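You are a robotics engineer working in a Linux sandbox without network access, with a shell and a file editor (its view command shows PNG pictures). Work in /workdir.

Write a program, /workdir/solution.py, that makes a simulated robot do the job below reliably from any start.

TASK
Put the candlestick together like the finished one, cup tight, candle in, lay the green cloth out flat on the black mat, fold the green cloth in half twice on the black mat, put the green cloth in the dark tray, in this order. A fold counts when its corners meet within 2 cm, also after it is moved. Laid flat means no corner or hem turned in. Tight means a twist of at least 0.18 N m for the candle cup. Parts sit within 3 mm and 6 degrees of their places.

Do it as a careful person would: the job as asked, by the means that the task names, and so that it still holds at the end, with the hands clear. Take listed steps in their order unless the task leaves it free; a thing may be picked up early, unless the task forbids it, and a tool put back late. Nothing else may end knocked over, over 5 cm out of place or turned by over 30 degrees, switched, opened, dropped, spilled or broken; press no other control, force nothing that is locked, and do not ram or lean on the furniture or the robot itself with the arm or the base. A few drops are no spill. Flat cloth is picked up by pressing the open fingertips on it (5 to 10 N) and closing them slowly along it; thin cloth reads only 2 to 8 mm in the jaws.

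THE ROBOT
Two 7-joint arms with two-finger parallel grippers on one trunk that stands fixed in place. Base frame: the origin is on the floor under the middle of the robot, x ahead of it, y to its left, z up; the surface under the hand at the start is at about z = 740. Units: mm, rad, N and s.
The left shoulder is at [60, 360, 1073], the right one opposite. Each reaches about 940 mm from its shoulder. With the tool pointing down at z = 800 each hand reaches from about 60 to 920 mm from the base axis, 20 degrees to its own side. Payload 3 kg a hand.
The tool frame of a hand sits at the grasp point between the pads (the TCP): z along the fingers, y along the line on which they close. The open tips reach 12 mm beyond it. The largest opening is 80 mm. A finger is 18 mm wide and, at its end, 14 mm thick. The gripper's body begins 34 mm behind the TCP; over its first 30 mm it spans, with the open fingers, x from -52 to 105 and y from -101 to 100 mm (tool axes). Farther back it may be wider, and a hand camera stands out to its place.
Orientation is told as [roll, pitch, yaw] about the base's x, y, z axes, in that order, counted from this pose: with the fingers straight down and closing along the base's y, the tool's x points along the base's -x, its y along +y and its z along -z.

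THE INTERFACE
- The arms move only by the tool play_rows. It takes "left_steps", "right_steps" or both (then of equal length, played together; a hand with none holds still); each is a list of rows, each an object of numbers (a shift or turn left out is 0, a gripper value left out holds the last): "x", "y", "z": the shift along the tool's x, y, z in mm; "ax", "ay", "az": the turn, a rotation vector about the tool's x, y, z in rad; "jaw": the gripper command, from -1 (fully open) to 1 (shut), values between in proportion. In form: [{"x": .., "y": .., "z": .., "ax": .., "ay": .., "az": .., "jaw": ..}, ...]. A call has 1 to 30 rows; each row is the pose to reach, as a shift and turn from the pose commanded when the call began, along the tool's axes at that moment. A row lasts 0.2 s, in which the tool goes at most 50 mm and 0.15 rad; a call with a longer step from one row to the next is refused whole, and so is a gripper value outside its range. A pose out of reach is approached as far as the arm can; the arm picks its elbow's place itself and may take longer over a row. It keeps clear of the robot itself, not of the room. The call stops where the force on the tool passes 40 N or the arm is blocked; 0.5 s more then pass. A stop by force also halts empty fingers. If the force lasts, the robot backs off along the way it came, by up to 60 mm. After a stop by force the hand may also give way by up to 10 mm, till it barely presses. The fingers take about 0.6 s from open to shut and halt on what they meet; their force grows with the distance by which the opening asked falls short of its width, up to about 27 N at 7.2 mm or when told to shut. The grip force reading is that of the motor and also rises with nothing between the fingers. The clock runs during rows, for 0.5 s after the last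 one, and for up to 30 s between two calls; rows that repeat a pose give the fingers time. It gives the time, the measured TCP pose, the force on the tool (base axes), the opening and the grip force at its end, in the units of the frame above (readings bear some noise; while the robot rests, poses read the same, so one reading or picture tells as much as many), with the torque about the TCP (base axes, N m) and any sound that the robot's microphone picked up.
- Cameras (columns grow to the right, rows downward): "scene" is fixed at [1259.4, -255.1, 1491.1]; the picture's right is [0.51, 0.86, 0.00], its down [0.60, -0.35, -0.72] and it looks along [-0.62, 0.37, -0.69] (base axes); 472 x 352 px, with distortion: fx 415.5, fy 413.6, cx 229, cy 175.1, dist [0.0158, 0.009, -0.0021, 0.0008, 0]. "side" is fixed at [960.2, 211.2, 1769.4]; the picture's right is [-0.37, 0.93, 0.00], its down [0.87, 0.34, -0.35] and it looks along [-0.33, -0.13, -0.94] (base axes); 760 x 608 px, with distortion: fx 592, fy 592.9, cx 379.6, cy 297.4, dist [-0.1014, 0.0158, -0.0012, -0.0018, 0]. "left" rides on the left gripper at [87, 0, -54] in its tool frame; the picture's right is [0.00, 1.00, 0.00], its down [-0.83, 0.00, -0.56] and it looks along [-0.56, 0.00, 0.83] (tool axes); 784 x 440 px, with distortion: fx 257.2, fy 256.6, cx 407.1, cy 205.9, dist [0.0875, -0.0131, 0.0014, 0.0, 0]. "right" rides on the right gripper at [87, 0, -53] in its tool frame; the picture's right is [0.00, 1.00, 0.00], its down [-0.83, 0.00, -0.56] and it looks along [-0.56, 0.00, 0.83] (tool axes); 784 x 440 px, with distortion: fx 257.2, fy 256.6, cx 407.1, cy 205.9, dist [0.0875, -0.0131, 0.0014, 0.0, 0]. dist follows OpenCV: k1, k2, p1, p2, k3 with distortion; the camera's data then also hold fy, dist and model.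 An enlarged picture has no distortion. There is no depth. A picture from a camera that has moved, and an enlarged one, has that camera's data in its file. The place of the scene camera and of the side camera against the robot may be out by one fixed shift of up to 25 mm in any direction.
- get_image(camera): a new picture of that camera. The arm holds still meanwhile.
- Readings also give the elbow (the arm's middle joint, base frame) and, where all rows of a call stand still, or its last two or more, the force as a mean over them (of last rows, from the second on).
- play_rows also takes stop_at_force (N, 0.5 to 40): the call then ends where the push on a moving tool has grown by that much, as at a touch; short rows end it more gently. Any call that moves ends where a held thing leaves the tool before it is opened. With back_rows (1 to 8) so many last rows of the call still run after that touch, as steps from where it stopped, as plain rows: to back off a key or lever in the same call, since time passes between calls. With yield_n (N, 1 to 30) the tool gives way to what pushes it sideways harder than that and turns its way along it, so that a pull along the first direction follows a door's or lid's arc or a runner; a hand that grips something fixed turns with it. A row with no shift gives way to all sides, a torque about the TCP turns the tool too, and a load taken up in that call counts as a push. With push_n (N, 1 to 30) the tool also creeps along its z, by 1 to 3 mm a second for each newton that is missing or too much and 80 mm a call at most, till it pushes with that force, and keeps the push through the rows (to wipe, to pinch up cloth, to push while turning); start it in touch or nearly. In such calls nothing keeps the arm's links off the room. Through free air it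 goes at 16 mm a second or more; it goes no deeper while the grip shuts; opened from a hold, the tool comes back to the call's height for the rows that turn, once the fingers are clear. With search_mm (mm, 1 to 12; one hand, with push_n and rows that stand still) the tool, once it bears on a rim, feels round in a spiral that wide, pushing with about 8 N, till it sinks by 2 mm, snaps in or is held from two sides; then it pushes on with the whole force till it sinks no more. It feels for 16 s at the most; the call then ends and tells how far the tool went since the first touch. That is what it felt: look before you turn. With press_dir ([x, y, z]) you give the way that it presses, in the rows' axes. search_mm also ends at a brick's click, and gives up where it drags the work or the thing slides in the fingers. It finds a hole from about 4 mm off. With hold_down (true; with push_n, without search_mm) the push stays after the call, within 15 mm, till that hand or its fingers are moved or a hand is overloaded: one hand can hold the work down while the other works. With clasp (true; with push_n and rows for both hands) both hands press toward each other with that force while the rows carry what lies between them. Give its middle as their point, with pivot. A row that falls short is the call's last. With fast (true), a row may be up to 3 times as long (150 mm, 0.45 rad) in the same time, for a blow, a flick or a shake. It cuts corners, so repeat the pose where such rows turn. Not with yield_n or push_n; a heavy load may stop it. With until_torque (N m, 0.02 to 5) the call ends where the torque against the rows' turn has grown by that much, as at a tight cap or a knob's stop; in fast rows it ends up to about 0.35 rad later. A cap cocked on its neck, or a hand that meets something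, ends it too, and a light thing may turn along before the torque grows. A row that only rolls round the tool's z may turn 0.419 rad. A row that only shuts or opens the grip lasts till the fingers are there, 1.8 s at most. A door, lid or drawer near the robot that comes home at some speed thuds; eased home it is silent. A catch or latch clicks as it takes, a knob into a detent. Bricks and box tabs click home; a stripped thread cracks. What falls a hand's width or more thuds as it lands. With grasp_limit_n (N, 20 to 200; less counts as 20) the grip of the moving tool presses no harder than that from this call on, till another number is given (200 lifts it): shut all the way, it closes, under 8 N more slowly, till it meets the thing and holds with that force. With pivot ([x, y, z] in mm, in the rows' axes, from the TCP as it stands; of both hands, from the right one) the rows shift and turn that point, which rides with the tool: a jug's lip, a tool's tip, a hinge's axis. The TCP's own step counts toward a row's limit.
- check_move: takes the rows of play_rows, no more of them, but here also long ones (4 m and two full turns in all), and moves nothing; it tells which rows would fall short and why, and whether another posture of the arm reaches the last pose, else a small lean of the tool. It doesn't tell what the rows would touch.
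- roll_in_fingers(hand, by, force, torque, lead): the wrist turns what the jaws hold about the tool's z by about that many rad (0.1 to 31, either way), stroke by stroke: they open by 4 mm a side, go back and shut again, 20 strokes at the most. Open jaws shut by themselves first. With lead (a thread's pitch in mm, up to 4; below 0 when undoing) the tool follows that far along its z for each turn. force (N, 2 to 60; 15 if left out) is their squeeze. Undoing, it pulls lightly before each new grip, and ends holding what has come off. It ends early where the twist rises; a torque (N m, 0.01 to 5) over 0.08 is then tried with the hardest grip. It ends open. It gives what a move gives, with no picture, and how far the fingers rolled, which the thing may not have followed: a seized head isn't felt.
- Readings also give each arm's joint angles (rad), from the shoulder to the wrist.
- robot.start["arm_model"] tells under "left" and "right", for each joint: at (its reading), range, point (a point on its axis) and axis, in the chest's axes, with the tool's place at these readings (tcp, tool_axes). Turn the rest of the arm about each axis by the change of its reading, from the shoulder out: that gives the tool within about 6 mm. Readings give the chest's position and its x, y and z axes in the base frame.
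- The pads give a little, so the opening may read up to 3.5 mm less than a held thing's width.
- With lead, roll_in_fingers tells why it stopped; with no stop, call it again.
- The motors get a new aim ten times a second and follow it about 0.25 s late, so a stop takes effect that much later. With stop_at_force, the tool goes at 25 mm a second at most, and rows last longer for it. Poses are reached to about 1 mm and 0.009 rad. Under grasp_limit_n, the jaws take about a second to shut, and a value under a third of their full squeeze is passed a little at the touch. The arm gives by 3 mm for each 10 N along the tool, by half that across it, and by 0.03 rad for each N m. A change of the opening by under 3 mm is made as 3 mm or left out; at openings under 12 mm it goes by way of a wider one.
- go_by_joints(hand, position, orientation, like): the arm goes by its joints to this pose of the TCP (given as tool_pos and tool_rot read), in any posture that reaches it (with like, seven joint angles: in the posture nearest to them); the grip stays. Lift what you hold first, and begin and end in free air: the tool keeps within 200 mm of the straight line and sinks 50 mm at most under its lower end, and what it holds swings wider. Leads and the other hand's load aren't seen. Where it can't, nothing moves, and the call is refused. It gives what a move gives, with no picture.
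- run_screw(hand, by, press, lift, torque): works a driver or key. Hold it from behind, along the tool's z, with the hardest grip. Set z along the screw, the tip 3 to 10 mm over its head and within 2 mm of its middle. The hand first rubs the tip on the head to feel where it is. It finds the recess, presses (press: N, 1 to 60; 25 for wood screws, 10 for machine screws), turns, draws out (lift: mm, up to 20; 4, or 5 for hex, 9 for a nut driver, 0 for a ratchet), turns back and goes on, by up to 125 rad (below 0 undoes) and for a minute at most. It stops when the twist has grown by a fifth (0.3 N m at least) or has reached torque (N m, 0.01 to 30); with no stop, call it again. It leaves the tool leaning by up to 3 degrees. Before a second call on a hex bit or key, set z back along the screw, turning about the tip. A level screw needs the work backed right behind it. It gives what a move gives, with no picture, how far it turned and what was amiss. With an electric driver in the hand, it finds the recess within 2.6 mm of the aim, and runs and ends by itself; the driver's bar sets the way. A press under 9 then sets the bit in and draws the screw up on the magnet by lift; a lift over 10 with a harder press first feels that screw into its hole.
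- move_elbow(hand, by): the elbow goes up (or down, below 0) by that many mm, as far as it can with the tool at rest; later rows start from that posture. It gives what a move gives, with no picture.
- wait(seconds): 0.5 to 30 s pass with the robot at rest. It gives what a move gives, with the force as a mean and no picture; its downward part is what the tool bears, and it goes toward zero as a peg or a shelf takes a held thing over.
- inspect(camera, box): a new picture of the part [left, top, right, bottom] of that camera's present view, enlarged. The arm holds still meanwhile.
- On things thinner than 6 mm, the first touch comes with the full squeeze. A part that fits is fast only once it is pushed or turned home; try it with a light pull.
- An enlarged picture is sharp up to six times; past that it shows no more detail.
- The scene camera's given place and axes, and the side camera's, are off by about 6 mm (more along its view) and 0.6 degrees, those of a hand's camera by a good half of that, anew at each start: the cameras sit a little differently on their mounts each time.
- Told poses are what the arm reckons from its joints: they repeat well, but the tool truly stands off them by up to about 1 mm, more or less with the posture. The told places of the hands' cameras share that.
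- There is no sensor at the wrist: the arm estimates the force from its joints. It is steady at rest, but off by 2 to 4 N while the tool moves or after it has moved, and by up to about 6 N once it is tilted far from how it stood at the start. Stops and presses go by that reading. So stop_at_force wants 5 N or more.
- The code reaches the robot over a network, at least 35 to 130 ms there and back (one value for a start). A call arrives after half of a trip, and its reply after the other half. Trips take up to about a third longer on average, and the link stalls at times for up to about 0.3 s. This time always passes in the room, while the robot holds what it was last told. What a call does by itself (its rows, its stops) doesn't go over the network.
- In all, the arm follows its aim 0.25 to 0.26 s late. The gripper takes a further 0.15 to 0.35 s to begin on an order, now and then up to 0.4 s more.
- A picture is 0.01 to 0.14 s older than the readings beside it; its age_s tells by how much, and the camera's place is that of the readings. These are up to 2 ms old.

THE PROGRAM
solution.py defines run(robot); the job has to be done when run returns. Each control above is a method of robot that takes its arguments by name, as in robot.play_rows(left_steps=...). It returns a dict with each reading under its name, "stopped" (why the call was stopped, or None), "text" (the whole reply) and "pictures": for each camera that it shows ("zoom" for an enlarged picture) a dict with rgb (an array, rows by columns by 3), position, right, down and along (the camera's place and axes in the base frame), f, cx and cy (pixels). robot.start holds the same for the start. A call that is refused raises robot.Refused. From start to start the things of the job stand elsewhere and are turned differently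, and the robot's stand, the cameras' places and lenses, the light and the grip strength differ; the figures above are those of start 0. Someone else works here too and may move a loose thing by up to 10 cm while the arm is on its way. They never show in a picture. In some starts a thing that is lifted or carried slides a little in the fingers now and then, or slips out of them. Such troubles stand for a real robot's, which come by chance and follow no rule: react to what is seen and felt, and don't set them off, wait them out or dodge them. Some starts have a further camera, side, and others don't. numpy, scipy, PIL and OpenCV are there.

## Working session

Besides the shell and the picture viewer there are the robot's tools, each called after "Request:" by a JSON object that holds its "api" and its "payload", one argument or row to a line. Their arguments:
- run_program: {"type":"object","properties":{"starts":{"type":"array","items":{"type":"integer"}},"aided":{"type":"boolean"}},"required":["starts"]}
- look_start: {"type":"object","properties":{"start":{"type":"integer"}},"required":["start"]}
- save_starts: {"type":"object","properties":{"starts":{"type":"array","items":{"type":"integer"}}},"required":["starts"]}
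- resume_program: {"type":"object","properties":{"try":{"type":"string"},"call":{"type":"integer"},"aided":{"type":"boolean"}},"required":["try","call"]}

Start 0 reads:
clock: 0.0
left_tool_pos: [546.9, 179.5, 1081.0]
left_tool_rot: [0.0, 0.0, -0.002]
left_ft_force: [0.0, 0.0, 0.0]
left_torque: [0.0, 0.0, 0.0]
left_width: 80.1
left_gripper_force: 0.2
left_joint angles: [0.255, -0.093, 0.098, 2.15, 0.01, 1.082, 0.346]
left_elbow: [109.0, 338.9, 1394.8]
right_tool_pos: [570.5, -224.9, 1065.3]
right_tool_rot: [0.0, 0.002, -0.002]
right_ft_force: [0.0, 0.0, 0.0]
right_torque: [0.0, 0.0, 0.0]
right_width: 80.1
right_gripper_force: 0.0
right_joint angles: [0.176, -0.051, 0.082, 2.145, 0.005, 1.049, 0.257]
right_elbow: [124.0, -342.0, 1393.0]
chest position: [0.2, 0.1, 1073.1]
chest axes: [[1.0, -0.0004, 0.0], [0.0004, 1.0, 0.0], [0.0, 0.0, 1.0]]
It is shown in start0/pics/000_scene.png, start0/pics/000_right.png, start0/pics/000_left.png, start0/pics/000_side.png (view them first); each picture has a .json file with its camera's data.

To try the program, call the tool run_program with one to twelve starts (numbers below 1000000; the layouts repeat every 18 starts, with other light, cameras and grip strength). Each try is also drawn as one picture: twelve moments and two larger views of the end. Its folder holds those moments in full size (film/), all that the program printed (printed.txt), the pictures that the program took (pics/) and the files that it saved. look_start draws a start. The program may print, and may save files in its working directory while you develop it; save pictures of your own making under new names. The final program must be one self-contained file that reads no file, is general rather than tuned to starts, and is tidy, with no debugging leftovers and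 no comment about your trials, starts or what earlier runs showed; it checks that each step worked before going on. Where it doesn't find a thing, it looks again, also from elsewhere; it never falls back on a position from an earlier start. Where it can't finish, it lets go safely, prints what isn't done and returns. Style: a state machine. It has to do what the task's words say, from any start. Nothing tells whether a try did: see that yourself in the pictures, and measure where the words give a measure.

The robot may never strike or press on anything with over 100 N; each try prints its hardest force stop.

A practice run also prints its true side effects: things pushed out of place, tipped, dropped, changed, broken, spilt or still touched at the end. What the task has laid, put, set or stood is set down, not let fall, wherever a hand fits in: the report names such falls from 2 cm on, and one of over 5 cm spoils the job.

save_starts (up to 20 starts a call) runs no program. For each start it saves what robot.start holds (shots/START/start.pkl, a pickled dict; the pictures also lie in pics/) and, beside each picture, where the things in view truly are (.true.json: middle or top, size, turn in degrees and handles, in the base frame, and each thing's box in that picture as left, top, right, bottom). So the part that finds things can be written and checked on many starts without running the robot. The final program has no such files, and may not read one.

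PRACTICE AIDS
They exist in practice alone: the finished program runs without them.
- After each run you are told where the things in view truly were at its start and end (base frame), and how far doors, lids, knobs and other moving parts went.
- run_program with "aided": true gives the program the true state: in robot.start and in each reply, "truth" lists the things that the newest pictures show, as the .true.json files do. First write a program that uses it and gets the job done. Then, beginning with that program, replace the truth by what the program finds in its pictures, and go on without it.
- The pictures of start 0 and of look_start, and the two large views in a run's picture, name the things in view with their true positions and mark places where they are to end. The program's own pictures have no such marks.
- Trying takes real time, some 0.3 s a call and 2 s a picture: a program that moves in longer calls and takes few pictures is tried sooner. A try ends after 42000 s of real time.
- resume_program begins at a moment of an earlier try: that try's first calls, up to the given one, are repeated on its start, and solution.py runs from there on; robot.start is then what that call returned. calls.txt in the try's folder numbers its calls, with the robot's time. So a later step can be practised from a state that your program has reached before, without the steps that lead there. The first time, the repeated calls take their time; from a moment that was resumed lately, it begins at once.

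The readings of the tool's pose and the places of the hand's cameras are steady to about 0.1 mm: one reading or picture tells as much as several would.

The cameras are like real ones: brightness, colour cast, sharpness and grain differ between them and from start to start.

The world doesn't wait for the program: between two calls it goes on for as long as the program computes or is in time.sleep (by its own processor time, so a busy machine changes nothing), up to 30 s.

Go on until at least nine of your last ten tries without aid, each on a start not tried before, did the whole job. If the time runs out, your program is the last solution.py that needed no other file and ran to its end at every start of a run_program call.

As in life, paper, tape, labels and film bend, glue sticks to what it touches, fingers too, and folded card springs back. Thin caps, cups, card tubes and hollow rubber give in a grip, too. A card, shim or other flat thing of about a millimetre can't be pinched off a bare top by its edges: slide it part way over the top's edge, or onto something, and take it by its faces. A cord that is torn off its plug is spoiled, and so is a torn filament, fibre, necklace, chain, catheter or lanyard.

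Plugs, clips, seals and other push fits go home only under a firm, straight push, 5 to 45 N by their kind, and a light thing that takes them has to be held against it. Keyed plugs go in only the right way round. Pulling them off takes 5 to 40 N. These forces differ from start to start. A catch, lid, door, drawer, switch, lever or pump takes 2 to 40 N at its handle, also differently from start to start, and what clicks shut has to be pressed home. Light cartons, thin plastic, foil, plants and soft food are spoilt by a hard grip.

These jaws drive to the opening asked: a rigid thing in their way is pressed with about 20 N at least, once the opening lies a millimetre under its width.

```bash
cd /workdir && ls -laR . | head -50 && cat start0/pics/*.json | head -150; nproc; free -g; python3 -c "import numpy, scipy, cv2, PIL; print(numpy.__version__, scipy.__version__, cv2.__version__, PIL.__version__)"; python3 --version
```

```text
.:
total 16
drwxr-xr-x  4 agent agent 4096 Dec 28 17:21 .
drwxr-xr-x 22 root  root  4096 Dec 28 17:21 ..
drwxr-xr-x  2 agent agent 4096 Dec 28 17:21 pics
drwxr-xr-x  3 agent agent 4096 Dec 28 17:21 start0

./pics:
total 8
drwxr-xr-x 2 agent agent 4096 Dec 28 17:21 .
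drwxr-xr-x 4 agent agent 4096 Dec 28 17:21 ..

./start0:
total 12
drwxr-xr-x 3 agent agent 4096 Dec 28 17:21 .
drwxr-xr-x 4 agent agent 4096 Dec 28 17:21 ..
drwxr-xr-x 2 agent agent 4096 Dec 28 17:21 pics

./start0/pics:
total 1780
drwxr-xr-x 2 agent agent   4096 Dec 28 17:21 .
drwxr-xr-x 3 agent agent   4096 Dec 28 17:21 ..
-rw-r--r-- 1 agent agent    268 Jan  1  1970 000_left.json
-rw-r--r-- 1 agent agent 428626 Jan  1  1970 000_left.png
-rw-r--r-- 1 agent agent    267 Jan  1  1970 000_right.json
-rw-r--r-- 1 agent agent 433424 Jan  1  1970 000_right.png
-rw-r--r-- 1 agent agent    273 Jan  1  1970 000_scene.json
-rw-r--r-- 1 agent agent 264364 Jan  1  1970 000_scene.png
-rw-r--r-- 1 agent agent    275 Jan  1  1970 000_side.json
-rw-r--r-- 1 agent agent 663731 Jan  1  1970 000_side.png
{"position": [460.2, 179.6, 1133.9], "right": [0.0014, 1.0, 0.0014], "down": [0.8267, -0.0019, 0.5627], "along": [0.5627, 0.0004, -0.8267], "f": 257.2, "cx": 407.1, "cy": 205.9, "fy": 256.6, "dist": [0.0875, -0.0131, 0.0014, 0.0, 0], "model": "radial", "age_s": 0.032}{"position": [483.8, -224.9, 1119.1], "right": [0.0013, 1.0, 0.0012], "down": [0.8272, -0.0018, 0.562], "along": [0.562, 0.0002, -0.8272], "f": 257.2, "cx": 407.1, "cy": 205.9, "fy": 256.6, "dist": [0.0875, -0.0131, 0.0014, 0.0, 0], "model": "radial", "age_s": 0.018}{"position": [1259.4, -255.1, 1491.1], "right": [0.5076, 0.8616, 0.0], "down": [0.598, -0.3523, -0.7199], "along": [-0.6203, 0.3654, -0.6941], "f": 415.5, "cx": 229.0, "cy": 175.1, "fy": 413.6, "dist": [0.0158, 0.009, -0.0021, 0.0008, 0], "model": "radial", "age_s": 0.094}{"position": [960.2, 211.2, 1769.4], "right": [-0.3665, 0.9304, 0.0], "down": [0.8707, 0.343, -0.3523], "along": [-0.3278, -0.1291, -0.9359], "f": 592.0, "cx": 379.6, "cy": 297.4, "fy": 592.9, "dist":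 [-0.1014, 0.0158, -0.0012, -0.0018, 0], "model": "radial", "age_s": 0.067}2
               total        used        free      shared  buff/cache   available
Mem:               3           0           3           0           0           3
Swap:              0           0           0
2.3.5 1.16.1 4.12.0 12.3.0
Python 3.13.15
```

View /workdir/start0/pics/000_scene.png

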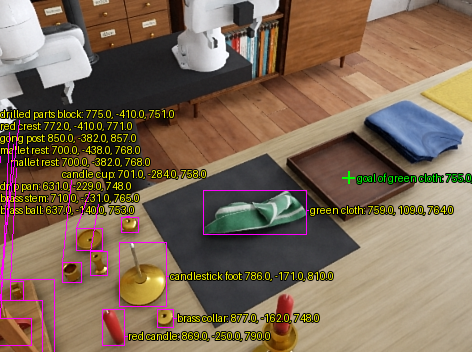

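View /workdir/start0/pics/000_side.png

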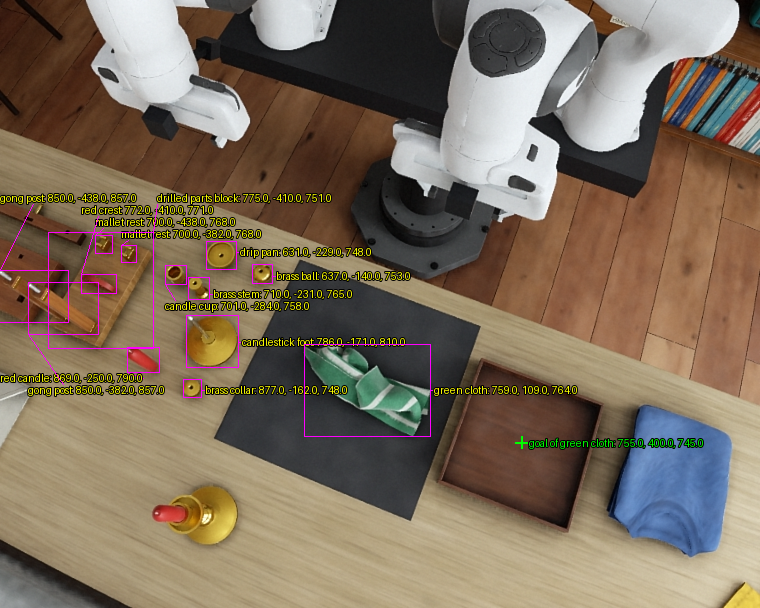

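View /workdir/start0/pics/000_left.png

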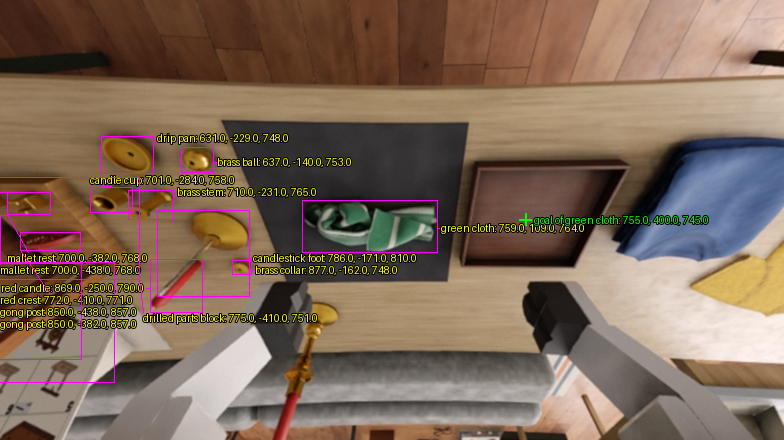

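View /workdir/start0/pics/000_right.png

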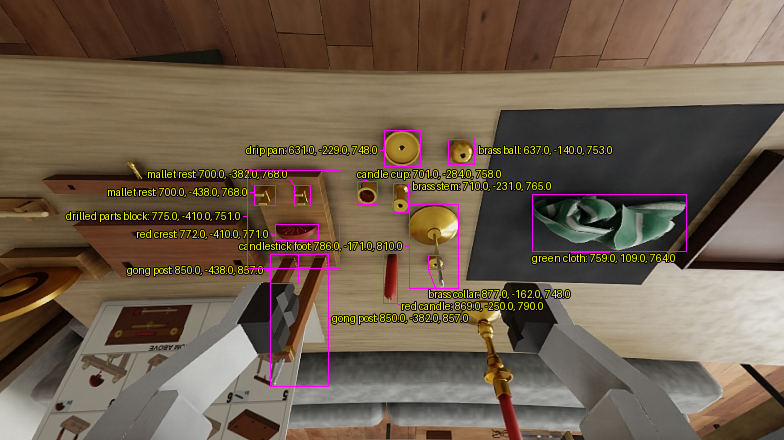

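Request:
{"api": "save_starts", "payload": {
  "starts": [0,1,2,3,4,5,6,7,8,9,10,11,12,13,14,15,16,17]
}}

```text
shots/0: start.pkl, pics/000_scene.true.json, pics/000_right.true.json, pics/000_left.true.json, pics/000_side.true.json
shots/1: start.pkl, pics/000_scene.true.json, pics/000_right.true.json, pics/000_left.true.json, pics/000_side.true.json
shots/2: start.pkl, pics/000_scene.true.json, pics/000_right.true.json, pics/000_left.true.json, pics/000_side.true.json
shots/3: start.pkl, pics/000_scene.true.json, pics/000_right.true.json, pics/000_left.true.json, pics/000_side.true.json
shots/4: start.pkl, pics/000_scene.true.json, pics/000_right.true.json, pics/000_left.true.json, pics/000_side.true.json
shots/5: start.pkl, pics/000_scene.true.json, pics/000_right.true.json, pics/000_left.true.json, pics/000_side.true.json
shots/6: start.pkl, pics/000_scene.true.json, pics/000_right.true.json, pics/000_left.true.json, pics/000_side.true.json
shots/7: start.pkl, pics/000_scene.true.json, pics/000_right.true.json, pics/000_left.true.json, pics/000_side.true.json
shots/8: start.pkl, pics/000_scene.true.json, pics/000_right.true.json, pics/000_left.true.json, pics/000_side.true.json
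shots/9: start.pkl, pics/000_scene.true.json, pics/000_right.true.json, pics/000_left.true.json, pics/000_side.true.json
shots/10: start.pkl, pics/000_scene.true.json, pics/000_right.true.json, pics/000_left.true.json, pics/000_side.true.json
shots/11: start.pkl, pics/000_scene.true.json, pics/000_right.true.json, pics/000_left.true.json, pics/000_side.true.json
shots/12: start.pkl, pics/000_scene.true.json, pics/000_right.true.json, pics/000_left.true.json, pics/000_side.true.json
shots/13: start.pkl, pics/000_scene.true.json, pics/000_right.true.json, pics/000_left.true.json, pics/000_side.true.json
shots/14: start.pkl, pics/000_scene.true.json, pics/000_right.true.json, pics/000_left.true.json, pics/000_side.true.json
shots/15: start.pkl, pics/000_scene.true.json, pics/000_right.true.json, pics/000_left.true.json, pics/000_side.true.json
shots/16: start.pkl, pics/000_scene.true.json, pics/000_right.true.json, pics/000_left.true.json, pics/000_side.true.json
shots/17: start.pkl, pics/000_scene.true.json, pics/000_right.true.json, pics/000_left.true.json, pics/000_side.true.json
```

```bash
cd /workdir && ls shots/0 shots/0/pics; cat shots/0/pics/000_right.true.json | python3 -m json.tool | head -300; python3 -c "
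import pickle
s=pickle.load(open('shots/0/start.pkl','rb'))
for k,v in s.items():
    if k=='pictures':
        for c,p in v.items(): print(c,{a:(b if a!='rgb' else b.shape) for a,b in p.items()})
    else: print(k,':',v)
"
```

```text
shots/0:
pics
start.pkl

shots/0/pics:
000_left.json
000_left.png
000_left.true.json
000_right.json
000_right.png
000_right.true.json
000_scene.json
000_scene.png
000_scene.true.json
000_side.json
000_side.png
000_side.true.json
{
    "time_s": 0.0,
    "things": [
        {
            "name": "candlestick foot",
            "centre": [
                786.0,
                -171.0,
                810.0
            ],
            "size": [
                92.0,
                92.0,
                141.0
            ],
            "yaw": -88.0,
            "tilt": 0,
            "foot_top_z": [
                740.0,
                881.0
            ],
            "box": [
                409,
                204,
                458,
                288
            ]
        },
        {
            "name": "brass ball",
            "centre": [
                637.0,
                -140.0,
                753.0
            ],
            "size": [
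                36.0,
                34.0,
                26.0
            ],
            "yaw": -65.0,
            "tilt": 0,
            "foot_top_z": [
                740.0,
                766.0
            ],
            "box": [
                448,
                139,
                474,
                164
            ]
        },
        {
            "name": "brass stem",
            "centre": [
                710.0,
                -231.0,
                765.0
            ],
            "size": [
                24.0,
                23.0,
                50.0
            ],
            "yaw": -103.0,
            "tilt": 0,
            "foot_top_z": [
                740.0,
                790.0
            ],
            "box": [
                393,
                183,
                408,
                212
            ]
        },
        {
            "name": "brass collar",
            "centre": [
                877.0,
                -162.0,
                748.0
            ],
            "size": [
                29.0,
                28.0,
                16.0
            ],
            "yaw": -92.0,
            "tilt": 0,
            "foot_top_z": [
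                740.0,
                756.0
            ],
            "box": [
                428,
                255,
                443,
                269
            ]
        },
        {
            "name": "drip pan",
            "centre": [
                631.0,
                -229.0,
                748.0
            ],
            "size": [
                54.0,
                51.0,
                17.0
            ],
            "yaw": -99.0,
            "tilt": 0,
            "foot_top_z": [
                740.0,
                757.0
            ],
            "box": [
                384,
                130,
                420,
                166
            ]
        },
        {
            "name": "red candle",
            "centre": [
                869.0,
                -250.0,
                790.0
            ],
            "size": [
                21.0,
                21.0,
                100.0
            ],
            "yaw": -60.0,
            "tilt": 0,
            "foot_top_z": [
                740.0,
                840.0
            ],
            "box": [
                383,
                253,
                397,
                303
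            ]
        },
        {
            "name": "candle cup",
            "centre": [
                701.0,
                -284.0,
                758.0
            ],
            "size": [
                31.0,
                29.0,
                36.0
            ],
            "yaw": 167.0,
            "tilt": 0,
            "foot_top_z": [
                740.0,
                776.0
            ],
            "box": [
                357,
                181,
                377,
                204
            ]
        },
        {
            "name": "green cloth",
            "centre": [
                759.0,
                109.0,
                764.0
            ],
            "corners": [
                [
                    746.0,
                    -4.0,
                    750.0
                ],
                [
                    810.0,
                    224.0,
                    747.0
                ],
                [
                    726.0,
                    224.0,
                    752.0
                ],
                [
                    735.0,
                    -6.0,
                    757.0
                ]
            ],
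            "top_z": 807.0,
            "own_corners": [
                [
                    753.0,
                    122.0,
                    743.0
                ],
                [
                    726.0,
                    14.0,
                    744.0
                ],
                [
                    723.0,
                    123.0,
                    762.0
                ],
                [
                    767.0,
                    234.0,
                    743.0
                ]
            ],
            "lies_open": 0.2,
            "box": [
                532,
                194,
                686,
                251
            ]
        },
        {
            "name": "black mat",
            "top": [
                760.0,
                90.0,
                742.0
            ],
            "size": [
                356.0,
                356.0
            ],
            "yaw": -90.0
        },
        {
            "name": "dark tray",
            "top": [
                755.0,
                400.0,
                745.0
            ],
            "size": [
                212.0,
                212.0
            ],
            "yaw": -90.0
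        },
        {
            "name": "mallet rest",
            "centre": [
                700.0,
                -382.0,
                768.0
            ],
            "size": [
                12.0,
                21.0,
                43.0
            ],
            "yaw": -90.0,
            "tilt": 0,
            "foot_top_z": [
                747.0,
                790.0
            ],
            "box": [
                294,
                185,
                310,
                205
            ]
        },
        {
            "name": "mallet rest",
            "centre": [
                700.0,
                -438.0,
                768.0
            ],
            "size": [
                12.0,
                21.0,
                43.0
stopped : None
text : clock: 0.0
left_tool_pos: [546.9, 179.5, 1081.0]
left_tool_rot: [0.0, 0.0, -0.002]
left_ft_force: [0.0, 0.0, 0.0]
left_torque: [0.0, 0.0, 0.0]
left_width: 80.1
left_gripper_force: 0.2
left_joint angles: [0.255, -0.093, 0.098, 2.15, 0.01, 1.082, 0.346]
left_elbow: [109.0, 338.9, 1394.8]
right_tool_pos: [570.5, -224.9, 1065.3]
right_tool_rot: [0.0, 0.002, -0.002]
right_ft_force: [0.0, 0.0, 0.0]
right_torque: [0.0, 0.0, 0.0]
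right_width: 80.1
right_gripper_force: 0.0
right_joint angles: [0.176, -0.051, 0.082, 2.145, 0.005, 1.049, 0.257]
right_elbow: [124.0, -342.0, 1393.0]
chest position: [0.2, 0.1, 1073.1]
chest axes: [[1.0, -0.0004, 0.0], [0.0004, 1.0, 0.0], [0.0, 0.0, 1.0]]
clock : 0.0
left_tool_pos : [546.9, 179.5, 1081.0]
left_tool_rot : [0.0, 0.0, -0.002]
left_ft_force : [0.0, 0.0, 0.0]
left_torque : [0.0, 0.0, 0.0]
left_width : 80.1
left_gripper_force : 0.2
left_joint angles : [0.255, -0.093, 0.098, 2.15, 0.01, 1.082, 0.346]
left_elbow : [109.0, 338.9, 1394.8]
right_tool_pos : [570.5, -224.9, 1065.3]
right_tool_rot : [0.0, 0.002, -0.002]
right_ft_force : [0.0, 0.0, 0.0]
right_torque : [0.0, 0.0, 0.0]
right_width : 80.1
right_gripper_force : 0.0
right_joint angles : [0.176, -0.051, 0.082, 2.145, 0.005, 1.049, 0.257]
right_elbow : [124.0, -342.0, 1393.0]
chest position : [0.2, 0.1, 1073.1]
chest axes : [[1.0, -0.0004, 0.0], [0.0004, 1.0, 0.0], [0.0, 0.0, 1.0]]
scene {'position': array([1259.4, -255.1, 1491.1]), 'right': array([0.5076, 0.8616, 0.    ]), 'down': array([ 0.598 , -0.3523, -0.7199]), 'along': array([-0.6203,  0.3654, -0.6941]), 'f': 415.5, 'cx': 229.0, 'cy': 175.1, 'fy': 413.6, 'dist': array([ 0.0158,  0.009 , -0.0021,  0.0008,  0.    ]), 'model': 'radial', 'age_s': 0.094, 'rgb': (352, 472, 3)}
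right {'position': array([ 483.8, -224.9, 1119.1]), 'right': array([0.0013, 1.    , 0.0012]), 'down': array([ 0.8272, -0.0018,  0.562 ]), 'along': array([ 5.620e-01,  2.000e-04, -8.272e-01]), 'f': 257.2, 'cx': 407.1, 'cy': 205.9, 'fy': 256.6, 'dist': array([ 0.0875, -0.0131,  0.0014,  0.    ,  0.    ]), 'model': 'radial', 'age_s': 0.018, 'rgb': (440, 784, 3)}
left {'position': array([ 460.2,  179.6, 1133.9]), 'right': array([0.0014, 1.    , 0.0014]), 'down': array([ 0.8267, -0.0019,  0.5627]), 'along': array([ 5.627e-01,  4.000e-04, -8.267e-01]), 'f': 257.2, 'cx': 407.1, 'cy': 205.9, 'fy': 256.6, 'dist': array([ 0.0875, -0.0131,  0.0014,  0.    ,  0.    ]), 'model': 'radial', 'age_s': 0.032, 'rgb': (440, 784, 3)}
side {'position': array([ 960.2,  211.2, 1769.4]), 'right': array([-0.3665,  0.9304,  0.    ]), 'down': array([ 0.8707,  0.343 , -0.3523]), 'along': array([-0.3278, -0.1291, -0.9359]), 'f': 592.0, 'cx': 379.6, 'cy': 297.4, 'fy': 592.9, 'dist': array([-0.1014,  0.0158, -0.0012, -0.0018,  0.    ]), 'model': 'radial', 'age_s': 0.067, 'rgb': (608, 760, 3)}
arm_model : {'left': {'at': [0.25499, -0.09198, 0.09721, 2.15077, 0.00995, 1.08228, 0.34627], 'range': [[-2.86234, 2.86234], [-1.72788, 1.72788], [-2.86234, 2.86234], [0.10472, 3.03687], [-2.86234, 2.86234], [-0.57596, 3.12414], [-3.64774, 2.07694]], 'point': [[60.0, 360.0, 0.0], [60.0, 360.0, 0.0], [31.9, 367.3, 314.7], [109.0, 338.9, 322.2], [464.0, 209.6, 214.9], [464.0, 209.6, 214.9], [546.7, 179.7, 107.9]], 'axis': [[0.0, 0.0, -1.0], [0.2523, 0.9676, 0.0], [0.0889, -0.0232, -0.9958], [0.3447, 0.9387, 0.0089], [-0.8304, 0.3005, 0.4693], [0.3404, 0.9403, 0.0002], [-0.0002, -0.0002, 1.0]], 'slides': [False, False, False, False, False, False, False], 'tcp': [546.8, 179.7, 7.9], 'tool_axes': [[-1.0, 0.0011, -0.0002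], [0.0011, 1.0, 0.0002], [0.0002, 0.0002, -1.0]]}, 'right': {'at': [0.17558, -0.05079, 0.08238, 2.14431, 0.00489, 1.04894, 0.25656], 'range': [[-2.86234, 2.86234], [-1.72788, 1.72788], [-2.86234, 2.86234], [0.10472, 3.03687], [-2.86234, 2.86234], [-0.57596, 3.12414], [-3.64774, 2.07694]], 'point': [[60.0, -360.0, 0.0], [60.0, -360.0, 0.0], [44.2, -362.8, 315.6], [123.9, -341.8, 319.8], [485.5, -246.9, 199.5], [485.5, -246.9, 199.5], [570.6, -224.7, 92.4]], 'axis': [[0.0, 0.0, 1.0], [-0.1747, 0.9846, 0.0], [-0.05, -0.0089, 0.9987], [-0.2551, 0.9669, -0.0042], [0.8383, 0.219, -0.4994], [-0.2527, 0.9675, 0.0001], [-0.001, -0.0001, -1.0]], 'slides': [False, False, False, False, False, False, False], 'tcp': [570.5, -224.7, -7.6], 'tool_axes': [[-1.0, 0.0011, 0.001], [0.0011, 1.0, -0.0001], [-0.001, -0.0001, -1.0]]}}
```

```bash
cd /workdir && mkdir -p tools view && cat > tools/truth.py <<'EOF'
import json,glob,pickle
def things(s):
    d={}
    for f in sorted(glob.glob(f'/workdir/shots/{s}/pics/*.true.json')):
        for t in json.load(open(f))['things']:
            key=(t['name'],tuple(t.get('centre',t.get('top',[]))))
            d[key]=t
    return list(d.values())
if __name__=='__main__':
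    import sys
    for s in sys.argv[1:]:
        st=pickle.load(open(f'/workdir/shots/{s}/start.pkl','rb'))
        print('=== start',s, 'L',st['left_tool_pos'],st['left_tool_rot'],'R',st['right_tool_pos'],st['right_tool_rot'],'chest',st['chest position'])
        for t in things(s):
            print('  ',{k:v for k,v in t.items() if k not in('box','corners')})
EOF
python3 tools/truth.py 0 1 2 3 4 5
```

```text
=== start 0 L [546.9, 179.5, 1081.0] [0.0, 0.0, -0.002] R [570.5, -224.9, 1065.3] [0.0, 0.002, -0.002] chest [0.2, 0.1, 1073.1]
   {'name': 'candlestick foot', 'centre': [786.0, -171.0, 810.0], 'size': [92.0, 92.0, 141.0], 'yaw': -88.0, 'tilt': 0, 'foot_top_z': [740.0, 881.0]}
   {'name': 'brass ball', 'centre': [637.0, -140.0, 753.0], 'size': [36.0, 34.0, 26.0], 'yaw': -65.0, 'tilt': 0, 'foot_top_z': [740.0, 766.0]}
   {'name': 'brass stem', 'centre': [710.0, -231.0, 765.0], 'size': [24.0, 23.0, 50.0], 'yaw': -103.0, 'tilt': 0, 'foot_top_z': [740.0, 790.0]}
   {'name': 'brass collar', 'centre': [877.0, -162.0, 748.0], 'size': [29.0, 28.0, 16.0], 'yaw': -92.0, 'tilt': 0, 'foot_top_z': [740.0, 756.0]}
   {'name': 'drip pan', 'centre': [631.0, -229.0, 748.0], 'size': [54.0, 51.0, 17.0], 'yaw': -99.0, 'tilt': 0, 'foot_top_z': [740.0, 757.0]}
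   {'name': 'red candle', 'centre': [869.0, -250.0, 790.0], 'size': [21.0, 21.0, 100.0], 'yaw': -60.0, 'tilt': 0, 'foot_top_z': [740.0, 840.0]}
   {'name': 'candle cup', 'centre': [701.0, -284.0, 758.0], 'size': [31.0, 29.0, 36.0], 'yaw': 167.0, 'tilt': 0, 'foot_top_z': [740.0, 776.0]}
   {'name': 'green cloth', 'centre': [759.0, 109.0, 764.0], 'top_z': 807.0, 'own_corners': [[753.0, 122.0, 743.0], [726.0, 14.0, 744.0], [723.0, 123.0, 762.0], [767.0, 234.0, 743.0]], 'lies_open': 0.2}
   {'name': 'black mat', 'top': [760.0, 90.0, 742.0], 'size': [356.0, 356.0], 'yaw': -90.0}
   {'name': 'dark tray', 'top': [755.0, 400.0, 745.0], 'size': [212.0, 212.0], 'yaw': -90.0}
   {'name': 'mallet rest', 'centre': [700.0, -382.0, 768.0], 'size': [12.0, 21.0, 43.0], 'yaw': -90.0, 'tilt': 0, 'foot_top_z': [747.0, 790.0]}
   {'name': 'mallet rest', 'centre': [700.0, -438.0, 768.0], 'size': [12.0, 21.0, 43.0], 'yaw': -90.0, 'tilt': 0, 'foot_top_z': [747.0, 790.0]}
   {'name': 'gong post', 'centre': [850.0, -382.0, 857.0], 'size': [20.0, 20.0, 225.0], 'yaw': -90.0, 'tilt': 0, 'foot_top_z': [745.0, 970.0]}
   {'name': 'red crest', 'centre': [772.0, -410.0, 771.0], 'size': [68.0, 10.0, 46.0], 'yaw': -90.0, 'tilt': 0, 'foot_top_z': [748.0, 794.0]}
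   {'name': 'gong post', 'centre': [850.0, -438.0, 857.0], 'size': [20.0, 20.0, 225.0], 'yaw': -90.0, 'tilt': 0, 'foot_top_z': [745.0, 970.0]}
   {'name': 'drilled parts block', 'centre': [775.0, -410.0, 751.0], 'size': [104.0, 200.0, 22.0], 'yaw': -90.0, 'tilt': 0, 'foot_top_z': [740.0, 762.0]}
=== start 1 L [503.3, 237.9, 984.0] [0.0, 0.0, 0.002] R [618.8, -228.7, 1012.2] [0.0, 0.0, 0.0] chest [-0.0, 0.1, 1072.9]
   {'name': 'candlestick foot', 'centre': [778.0, -172.0, 810.0], 'size': [92.0, 92.0, 141.0], 'yaw': -103.0, 'tilt': 0, 'foot_top_z': [740.0, 881.0]}
   {'name': 'brass ball', 'centre': [650.0, -143.0, 753.0], 'size': [36.0, 34.0, 26.0], 'yaw': -101.0, 'tilt': 0, 'foot_top_z': [740.0, 766.0]}
   {'name': 'brass stem', 'centre': [687.0, -214.0, 765.0], 'size': [24.0, 23.0, 50.0], 'yaw': -78.0, 'tilt': 0, 'foot_top_z': [740.0, 790.0]}
   {'name': 'brass collar', 'centre': [905.0, -156.0, 748.0], 'size': [29.0, 28.0, 16.0], 'yaw': -72.0, 'tilt': 0, 'foot_top_z': [740.0, 756.0]}
   {'name': 'drip pan', 'centre': [618.0, -211.0, 748.0], 'size': [54.0, 51.0, 17.0], 'yaw': -103.0, 'tilt': 0, 'foot_top_z': [740.0, 757.0]}
   {'name': 'red candle', 'centre': [770.0, -260.0, 790.0], 'size': [21.0, 21.0, 100.0], 'yaw': -84.0, 'tilt': 0, 'foot_top_z': [740.0, 840.0]}
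   {'name': 'candle cup', 'centre': [784.0, -311.0, 758.0], 'size': [31.0, 29.0, 36.0], 'yaw': -156.0, 'tilt': 0, 'foot_top_z': [740.0, 776.0]}
   {'name': 'green cloth', 'centre': [759.0, 109.0, 764.0], 'top_z': 807.0, 'own_corners': [[753.0, 122.0, 743.0], [726.0, 15.0, 744.0], [723.0, 123.0, 762.0], [767.0, 234.0, 743.0]], 'lies_open': 0.2}
   {'name': 'black mat', 'top': [760.0, 90.0, 742.0], 'size': [356.0, 356.0], 'yaw': -90.0}
   {'name': 'dark tray', 'top': [755.0, 400.0, 745.0], 'size': [212.0, 212.0], 'yaw': -90.0}
   {'name': 'mallet rest', 'centre': [700.0, -382.0, 768.0], 'size': [12.0, 21.0, 43.0], 'yaw': -90.0, 'tilt': 0, 'foot_top_z': [747.0, 790.0]}
   {'name': 'gong post', 'centre': [850.0, -382.0, 857.0], 'size': [20.0, 20.0, 225.0], 'yaw': -90.0, 'tilt': 0, 'foot_top_z': [745.0, 970.0]}
   {'name': 'mallet rest', 'centre': [700.0, -438.0, 768.0], 'size': [12.0, 21.0, 43.0], 'yaw': -90.0, 'tilt': 0, 'foot_top_z': [747.0, 790.0]}
   {'name': 'red crest', 'centre': [772.0, -410.0, 771.0], 'size': [68.0, 10.0, 46.0], 'yaw': -90.0, 'tilt': 0, 'foot_top_z': [748.0, 794.0]}
   {'name': 'gong post', 'centre': [850.0, -438.0, 857.0], 'size': [20.0, 20.0, 225.0], 'yaw': -90.0, 'tilt': 0, 'foot_top_z': [745.0, 970.0]}
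   {'name': 'drilled parts block', 'centre': [775.0, -410.0, 751.0], 'size': [104.0, 200.0, 22.0], 'yaw': -90.0, 'tilt': 0, 'foot_top_z': [740.0, 762.0]}
=== start 2 L [531.1, 264.3, 994.3] [0.0, 0.0, 0.002] R [660.4, -225.8, 1067.4] [0.0, 0.0, 0.0] chest [-0.1, -0.0, 1073.0]
   {'name': 'candlestick foot', 'centre': [761.0, -153.0, 810.0], 'size': [92.0, 92.0, 141.0], 'yaw': -91.0, 'tilt': 0, 'foot_top_z': [740.0, 881.0]}
   {'name': 'brass ball', 'centre': [630.0, -135.0, 753.0], 'size': [36.0, 34.0, 26.0], 'yaw': -76.0, 'tilt': 0, 'foot_top_z': [740.0, 766.0]}
   {'name': 'brass stem', 'centre': [751.0, -245.0, 765.0], 'size': [24.0, 23.0, 50.0], 'yaw': -60.0, 'tilt': 0, 'foot_top_z': [740.0, 790.0]}
   {'name': 'brass collar', 'centre': [903.0, -138.0, 748.0], 'size': [29.0, 28.0, 16.0], 'yaw': -90.0, 'tilt': 0, 'foot_top_z': [740.0, 756.0]}
   {'name': 'drip pan', 'centre': [645.0, -265.0, 748.0], 'size': [54.0, 51.0, 17.0], 'yaw': -109.0, 'tilt': 0, 'foot_top_z': [740.0, 757.0]}
   {'name': 'red candle', 'centre': [841.0, -257.0, 790.0], 'size': [21.0, 21.0, 100.0], 'yaw': -95.0, 'tilt': 0, 'foot_top_z': [740.0, 840.0]}
   {'name': 'candle cup', 'centre': [920.0, -277.0, 758.0], 'size': [31.0, 29.0, 36.0], 'yaw': -178.0, 'tilt': 0, 'foot_top_z': [740.0, 776.0]}
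   {'name': 'green cloth', 'centre': [759.0, 109.0, 764.0], 'top_z': 807.0, 'own_corners': [[753.0, 122.0, 743.0], [726.0, 14.0, 744.0], [723.0, 123.0, 762.0], [767.0, 234.0, 743.0]], 'lies_open': 0.2}
   {'name': 'black mat', 'top': [760.0, 90.0, 742.0], 'size': [356.0, 356.0], 'yaw': -90.0}
   {'name': 'dark tray', 'top': [755.0, 400.0, 745.0], 'size': [212.0, 212.0], 'yaw': -90.0}
   {'name': 'gong post', 'centre': [850.0, -382.0, 857.0], 'size': [20.0, 20.0, 225.0], 'yaw': -90.0, 'tilt': 0, 'foot_top_z': [745.0, 970.0]}
   {'name': 'mallet rest', 'centre': [700.0, -382.0, 768.0], 'size': [12.0, 21.0, 43.0], 'yaw': -90.0, 'tilt': 0, 'foot_top_z': [747.0, 790.0]}
   {'name': 'gong post', 'centre': [850.0, -438.0, 857.0], 'size': [20.0, 20.0, 225.0], 'yaw': -90.0, 'tilt': 0, 'foot_top_z': [745.0, 970.0]}
   {'name': 'dark tray', 'centre': [755.0, 400.0, 752.0], 'size': [225.0, 225.0, 25.0], 'yaw': -90.0, 'tilt': 0, 'foot_top_z': [740.0, 765.0]}
   {'name': 'red crest', 'centre': [772.0, -410.0, 771.0], 'size': [68.0, 10.0, 46.0], 'yaw': -90.0, 'tilt': 0, 'foot_top_z': [748.0, 794.0]}
   {'name': 'mallet rest', 'centre': [700.0, -438.0, 768.0], 'size': [12.0, 21.0, 43.0], 'yaw': -90.0, 'tilt': 0, 'foot_top_z': [747.0, 790.0]}
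=== start 3 L [599.8, 357.1, 1027.2] [0.0, 0.0, 0.0] R [669.9, -147.7, 1062.7] [0.0, 0.0, -0.002] chest [-0.1, -0.1, 1073.0]
   {'name': 'candlestick foot', 'centre': [750.0, -54.0, 810.0], 'size': [92.0, 92.0, 141.0], 'yaw': -89.0, 'tilt': 0, 'foot_top_z': [740.0, 881.0]}
   {'name': 'brass ball', 'centre': [649.0, -52.0, 753.0], 'size': [36.0, 34.0, 26.0], 'yaw': -109.0, 'tilt': 0, 'foot_top_z': [740.0, 766.0]}
   {'name': 'brass stem', 'centre': [724.0, -203.0, 765.0], 'size': [24.0, 23.0, 50.0], 'yaw': -60.0, 'tilt': 0, 'foot_top_z': [740.0, 790.0]}
   {'name': 'brass collar', 'centre': [846.0, -50.0, 748.0], 'size': [29.0, 28.0, 16.0], 'yaw': -106.0, 'tilt': 0, 'foot_top_z': [740.0, 756.0]}
   {'name': 'drip pan', 'centre': [632.0, -159.0, 748.0], 'size': [54.0, 51.0, 17.0], 'yaw': -112.0, 'tilt': 0, 'foot_top_z': [740.0, 757.0]}
   {'name': 'red candle', 'centre': [894.0, -57.0, 790.0], 'size': [21.0, 21.0, 100.0], 'yaw': -68.0, 'tilt': 0, 'foot_top_z': [740.0, 840.0]}
   {'name': 'candle cup', 'centre': [754.0, -148.0, 758.0], 'size': [31.0, 29.0, 36.0], 'yaw': -166.0, 'tilt': 0, 'foot_top_z': [740.0, 776.0]}
   {'name': 'green cloth', 'centre': [759.0, 209.0, 764.0], 'top_z': 807.0, 'own_corners': [[753.0, 222.0, 743.0], [726.0, 114.0, 744.0], [723.0, 223.0, 762.0], [767.0, 334.0, 743.0]], 'lies_open': 0.2}
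   {'name': 'black mat', 'top': [760.0, 190.0, 742.0], 'size': [356.0, 356.0], 'yaw': -90.0}
   {'name': 'dark tray', 'top': [755.0, 500.0, 745.0], 'size': [212.0, 212.0], 'yaw': -90.0}
   {'name': 'gong post', 'centre': [850.0, -282.0, 857.0], 'size': [20.0, 20.0, 225.0], 'yaw': -90.0, 'tilt': 0, 'foot_top_z': [745.0, 970.0]}
   {'name': 'mallet rest', 'centre': [700.0, -282.0, 768.0], 'size': [12.0, 21.0, 43.0], 'yaw': -90.0, 'tilt': 0, 'foot_top_z': [747.0, 790.0]}
   {'name': 'gong post', 'centre': [850.0, -338.0, 857.0], 'size': [20.0, 20.0, 225.0], 'yaw': -90.0, 'tilt': 0, 'foot_top_z': [745.0, 970.0]}
   {'name': 'red crest', 'centre': [772.0, -310.0, 771.0], 'size': [68.0, 10.0, 46.0], 'yaw': -90.0, 'tilt': 0, 'foot_top_z': [748.0, 794.0]}
   {'name': 'mallet rest', 'centre': [700.0, -338.0, 768.0], 'size': [12.0, 21.0, 43.0], 'yaw': -90.0, 'tilt': 0, 'foot_top_z': [747.0, 790.0]}
   {'name': 'dark tray', 'centre': [755.0, 500.0, 752.0], 'size': [225.0, 225.0, 25.0], 'yaw': -90.0, 'tilt': 0, 'foot_top_z': [740.0, 765.0]}
=== start 4 L [628.7, 208.8, 1005.8] [0.0, 0.0, -0.002] R [556.5, -251.7, 1071.9] [0.0, 0.0, -0.002] chest [-0.1, -0.2, 1072.9]
   {'name': 'candlestick foot', 'centre': [802.0, -175.0, 810.0], 'size': [92.0, 92.0, 141.0], 'yaw': -93.0, 'tilt': 0, 'foot_top_z': [740.0, 881.0]}
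   {'name': 'brass ball', 'centre': [597.0, -134.0, 753.0], 'size': [36.0, 34.0, 26.0], 'yaw': -108.0, 'tilt': 0, 'foot_top_z': [740.0, 766.0]}
   {'name': 'brass stem', 'centre': [730.0, -310.0, 765.0], 'size': [24.0, 23.0, 50.0], 'yaw': -113.0, 'tilt': 0, 'foot_top_z': [740.0, 790.0]}
   {'name': 'brass collar', 'centre': [882.0, -125.0, 748.0], 'size': [29.0, 28.0, 16.0], 'yaw': -80.0, 'tilt': 0, 'foot_top_z': [740.0, 756.0]}
   {'name': 'drip pan', 'centre': [675.0, -161.0, 748.0], 'size': [54.0, 51.0, 17.0], 'yaw': -59.0, 'tilt': 0, 'foot_top_z': [740.0, 757.0]}
   {'name': 'red candle', 'centre': [907.0, -193.0, 790.0], 'size': [21.0, 21.0, 100.0], 'yaw': -119.0, 'tilt': 0, 'foot_top_z': [740.0, 840.0]}
   {'name': 'candle cup', 'centre': [805.0, -271.0, 758.0], 'size': [31.0, 29.0, 36.0], 'yaw': -169.0, 'tilt': 0, 'foot_top_z': [740.0, 776.0]}
   {'name': 'green cloth', 'centre': [759.0, 109.0, 764.0], 'top_z': 807.0, 'own_corners': [[753.0, 122.0, 743.0], [726.0, 14.0, 744.0], [723.0, 123.0, 762.0], [767.0, 234.0, 743.0]], 'lies_open': 0.2}
   {'name': 'black mat', 'top': [760.0, 90.0, 742.0], 'size': [356.0, 356.0], 'yaw': -90.0}
   {'name': 'dark tray', 'top': [755.0, 400.0, 745.0], 'size': [212.0, 212.0], 'yaw': -90.0}
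   {'name': 'dark tray', 'centre': [755.0, 400.0, 752.0], 'size': [225.0, 225.0, 25.0], 'yaw': -90.0, 'tilt': 0, 'foot_top_z': [740.0, 765.0]}
   {'name': 'mallet rest', 'centre': [700.0, -382.0, 768.0], 'size': [12.0, 21.0, 43.0], 'yaw': -90.0, 'tilt': 0, 'foot_top_z': [747.0, 790.0]}
   {'name': 'mallet rest', 'centre': [700.0, -438.0, 768.0], 'size': [12.0, 21.0, 43.0], 'yaw': -90.0, 'tilt': 0, 'foot_top_z': [747.0, 790.0]}
   {'name': 'gong post', 'centre': [850.0, -382.0, 857.0], 'size': [20.0, 20.0, 225.0], 'yaw': -90.0, 'tilt': 0, 'foot_top_z': [745.0, 970.0]}
   {'name': 'red crest', 'centre': [772.0, -410.0, 771.0], 'size': [68.0, 10.0, 46.0], 'yaw': -90.0, 'tilt': 0, 'foot_top_z': [748.0, 794.0]}
   {'name': 'gong post', 'centre': [850.0, -438.0, 857.0], 'size': [20.0, 20.0, 225.0], 'yaw': -90.0, 'tilt': 0, 'foot_top_z': [745.0, 970.0]}
=== start 5 L [649.5, 241.4, 1083.2] [0.0, -0.002, -0.002] R [605.8, -247.2, 1058.1] [0.0, 0.0, -0.002] chest [0.1, 0.1, 1072.9]
   {'name': 'candlestick foot', 'centre': [792.0, -161.0, 810.0], 'size': [92.0, 92.0, 141.0], 'yaw': -88.0, 'tilt': 0, 'foot_top_z': [740.0, 881.0]}
   {'name': 'brass ball', 'centre': [597.0, -129.0, 753.0], 'size': [36.0, 34.0, 26.0], 'yaw': -91.0, 'tilt': 0, 'foot_top_z': [740.0, 766.0]}
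   {'name': 'brass stem', 'centre': [744.0, -265.0, 765.0], 'size': [24.0, 23.0, 50.0], 'yaw': -63.0, 'tilt': 0, 'foot_top_z': [740.0, 790.0]}
   {'name': 'brass collar', 'centre': [886.0, -165.0, 748.0], 'size': [29.0, 28.0, 16.0], 'yaw': -97.0, 'tilt': 0, 'foot_top_z': [740.0, 756.0]}
   {'name': 'drip pan', 'centre': [641.0, -238.0, 748.0], 'size': [54.0, 51.0, 17.0], 'yaw': -123.0, 'tilt': 0, 'foot_top_z': [740.0, 757.0]}
   {'name': 'red candle', 'centre': [935.0, -218.0, 790.0], 'size': [21.0, 21.0, 100.0], 'yaw': -104.0, 'tilt': 0, 'foot_top_z': [740.0, 840.0]}
   {'name': 'candle cup', 'centre': [819.0, -266.0, 758.0], 'size': [31.0, 29.0, 36.0], 'yaw': -153.0, 'tilt': 0, 'foot_top_z': [740.0, 776.0]}
   {'name': 'green cloth', 'centre': [759.0, 109.0, 764.0], 'top_z': 807.0, 'own_corners': [[753.0, 122.0, 743.0], [726.0, 14.0, 744.0], [723.0, 123.0, 762.0], [767.0, 234.0, 743.0]], 'lies_open': 0.2}
   {'name': 'black mat', 'top': [760.0, 90.0, 742.0], 'size': [356.0, 356.0], 'yaw': -90.0}
   {'name': 'dark tray', 'top': [755.0, 400.0, 745.0], 'size': [212.0, 212.0], 'yaw': -90.0}
   {'name': 'mallet rest', 'centre': [700.0, -382.0, 768.0], 'size': [12.0, 21.0, 43.0], 'yaw': -90.0, 'tilt': 0, 'foot_top_z': [747.0, 790.0]}
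   {'name': 'gong post', 'centre': [850.0, -382.0, 857.0], 'size': [20.0, 20.0, 225.0], 'yaw': -90.0, 'tilt': 0, 'foot_top_z': [745.0, 970.0]}
   {'name': 'mallet rest', 'centre': [700.0, -438.0, 768.0], 'size': [12.0, 21.0, 43.0], 'yaw': -90.0, 'tilt': 0, 'foot_top_z': [747.0, 790.0]}
   {'name': 'red crest', 'centre': [772.0, -410.0, 771.0], 'size': [68.0, 10.0, 46.0], 'yaw': -90.0, 'tilt': 0, 'foot_top_z': [748.0, 794.0]}
   {'name': 'gong post', 'centre': [850.0, -438.0, 857.0], 'size': [20.0, 20.0, 225.0], 'yaw': -90.0, 'tilt': 0, 'foot_top_z': [745.0, 970.0]}
   {'name': 'drilled parts block', 'centre': [775.0, -410.0, 751.0], 'size': [104.0, 200.0, 22.0], 'yaw': -90.0, 'tilt': 0, 'foot_top_z': [740.0, 762.0]}
```

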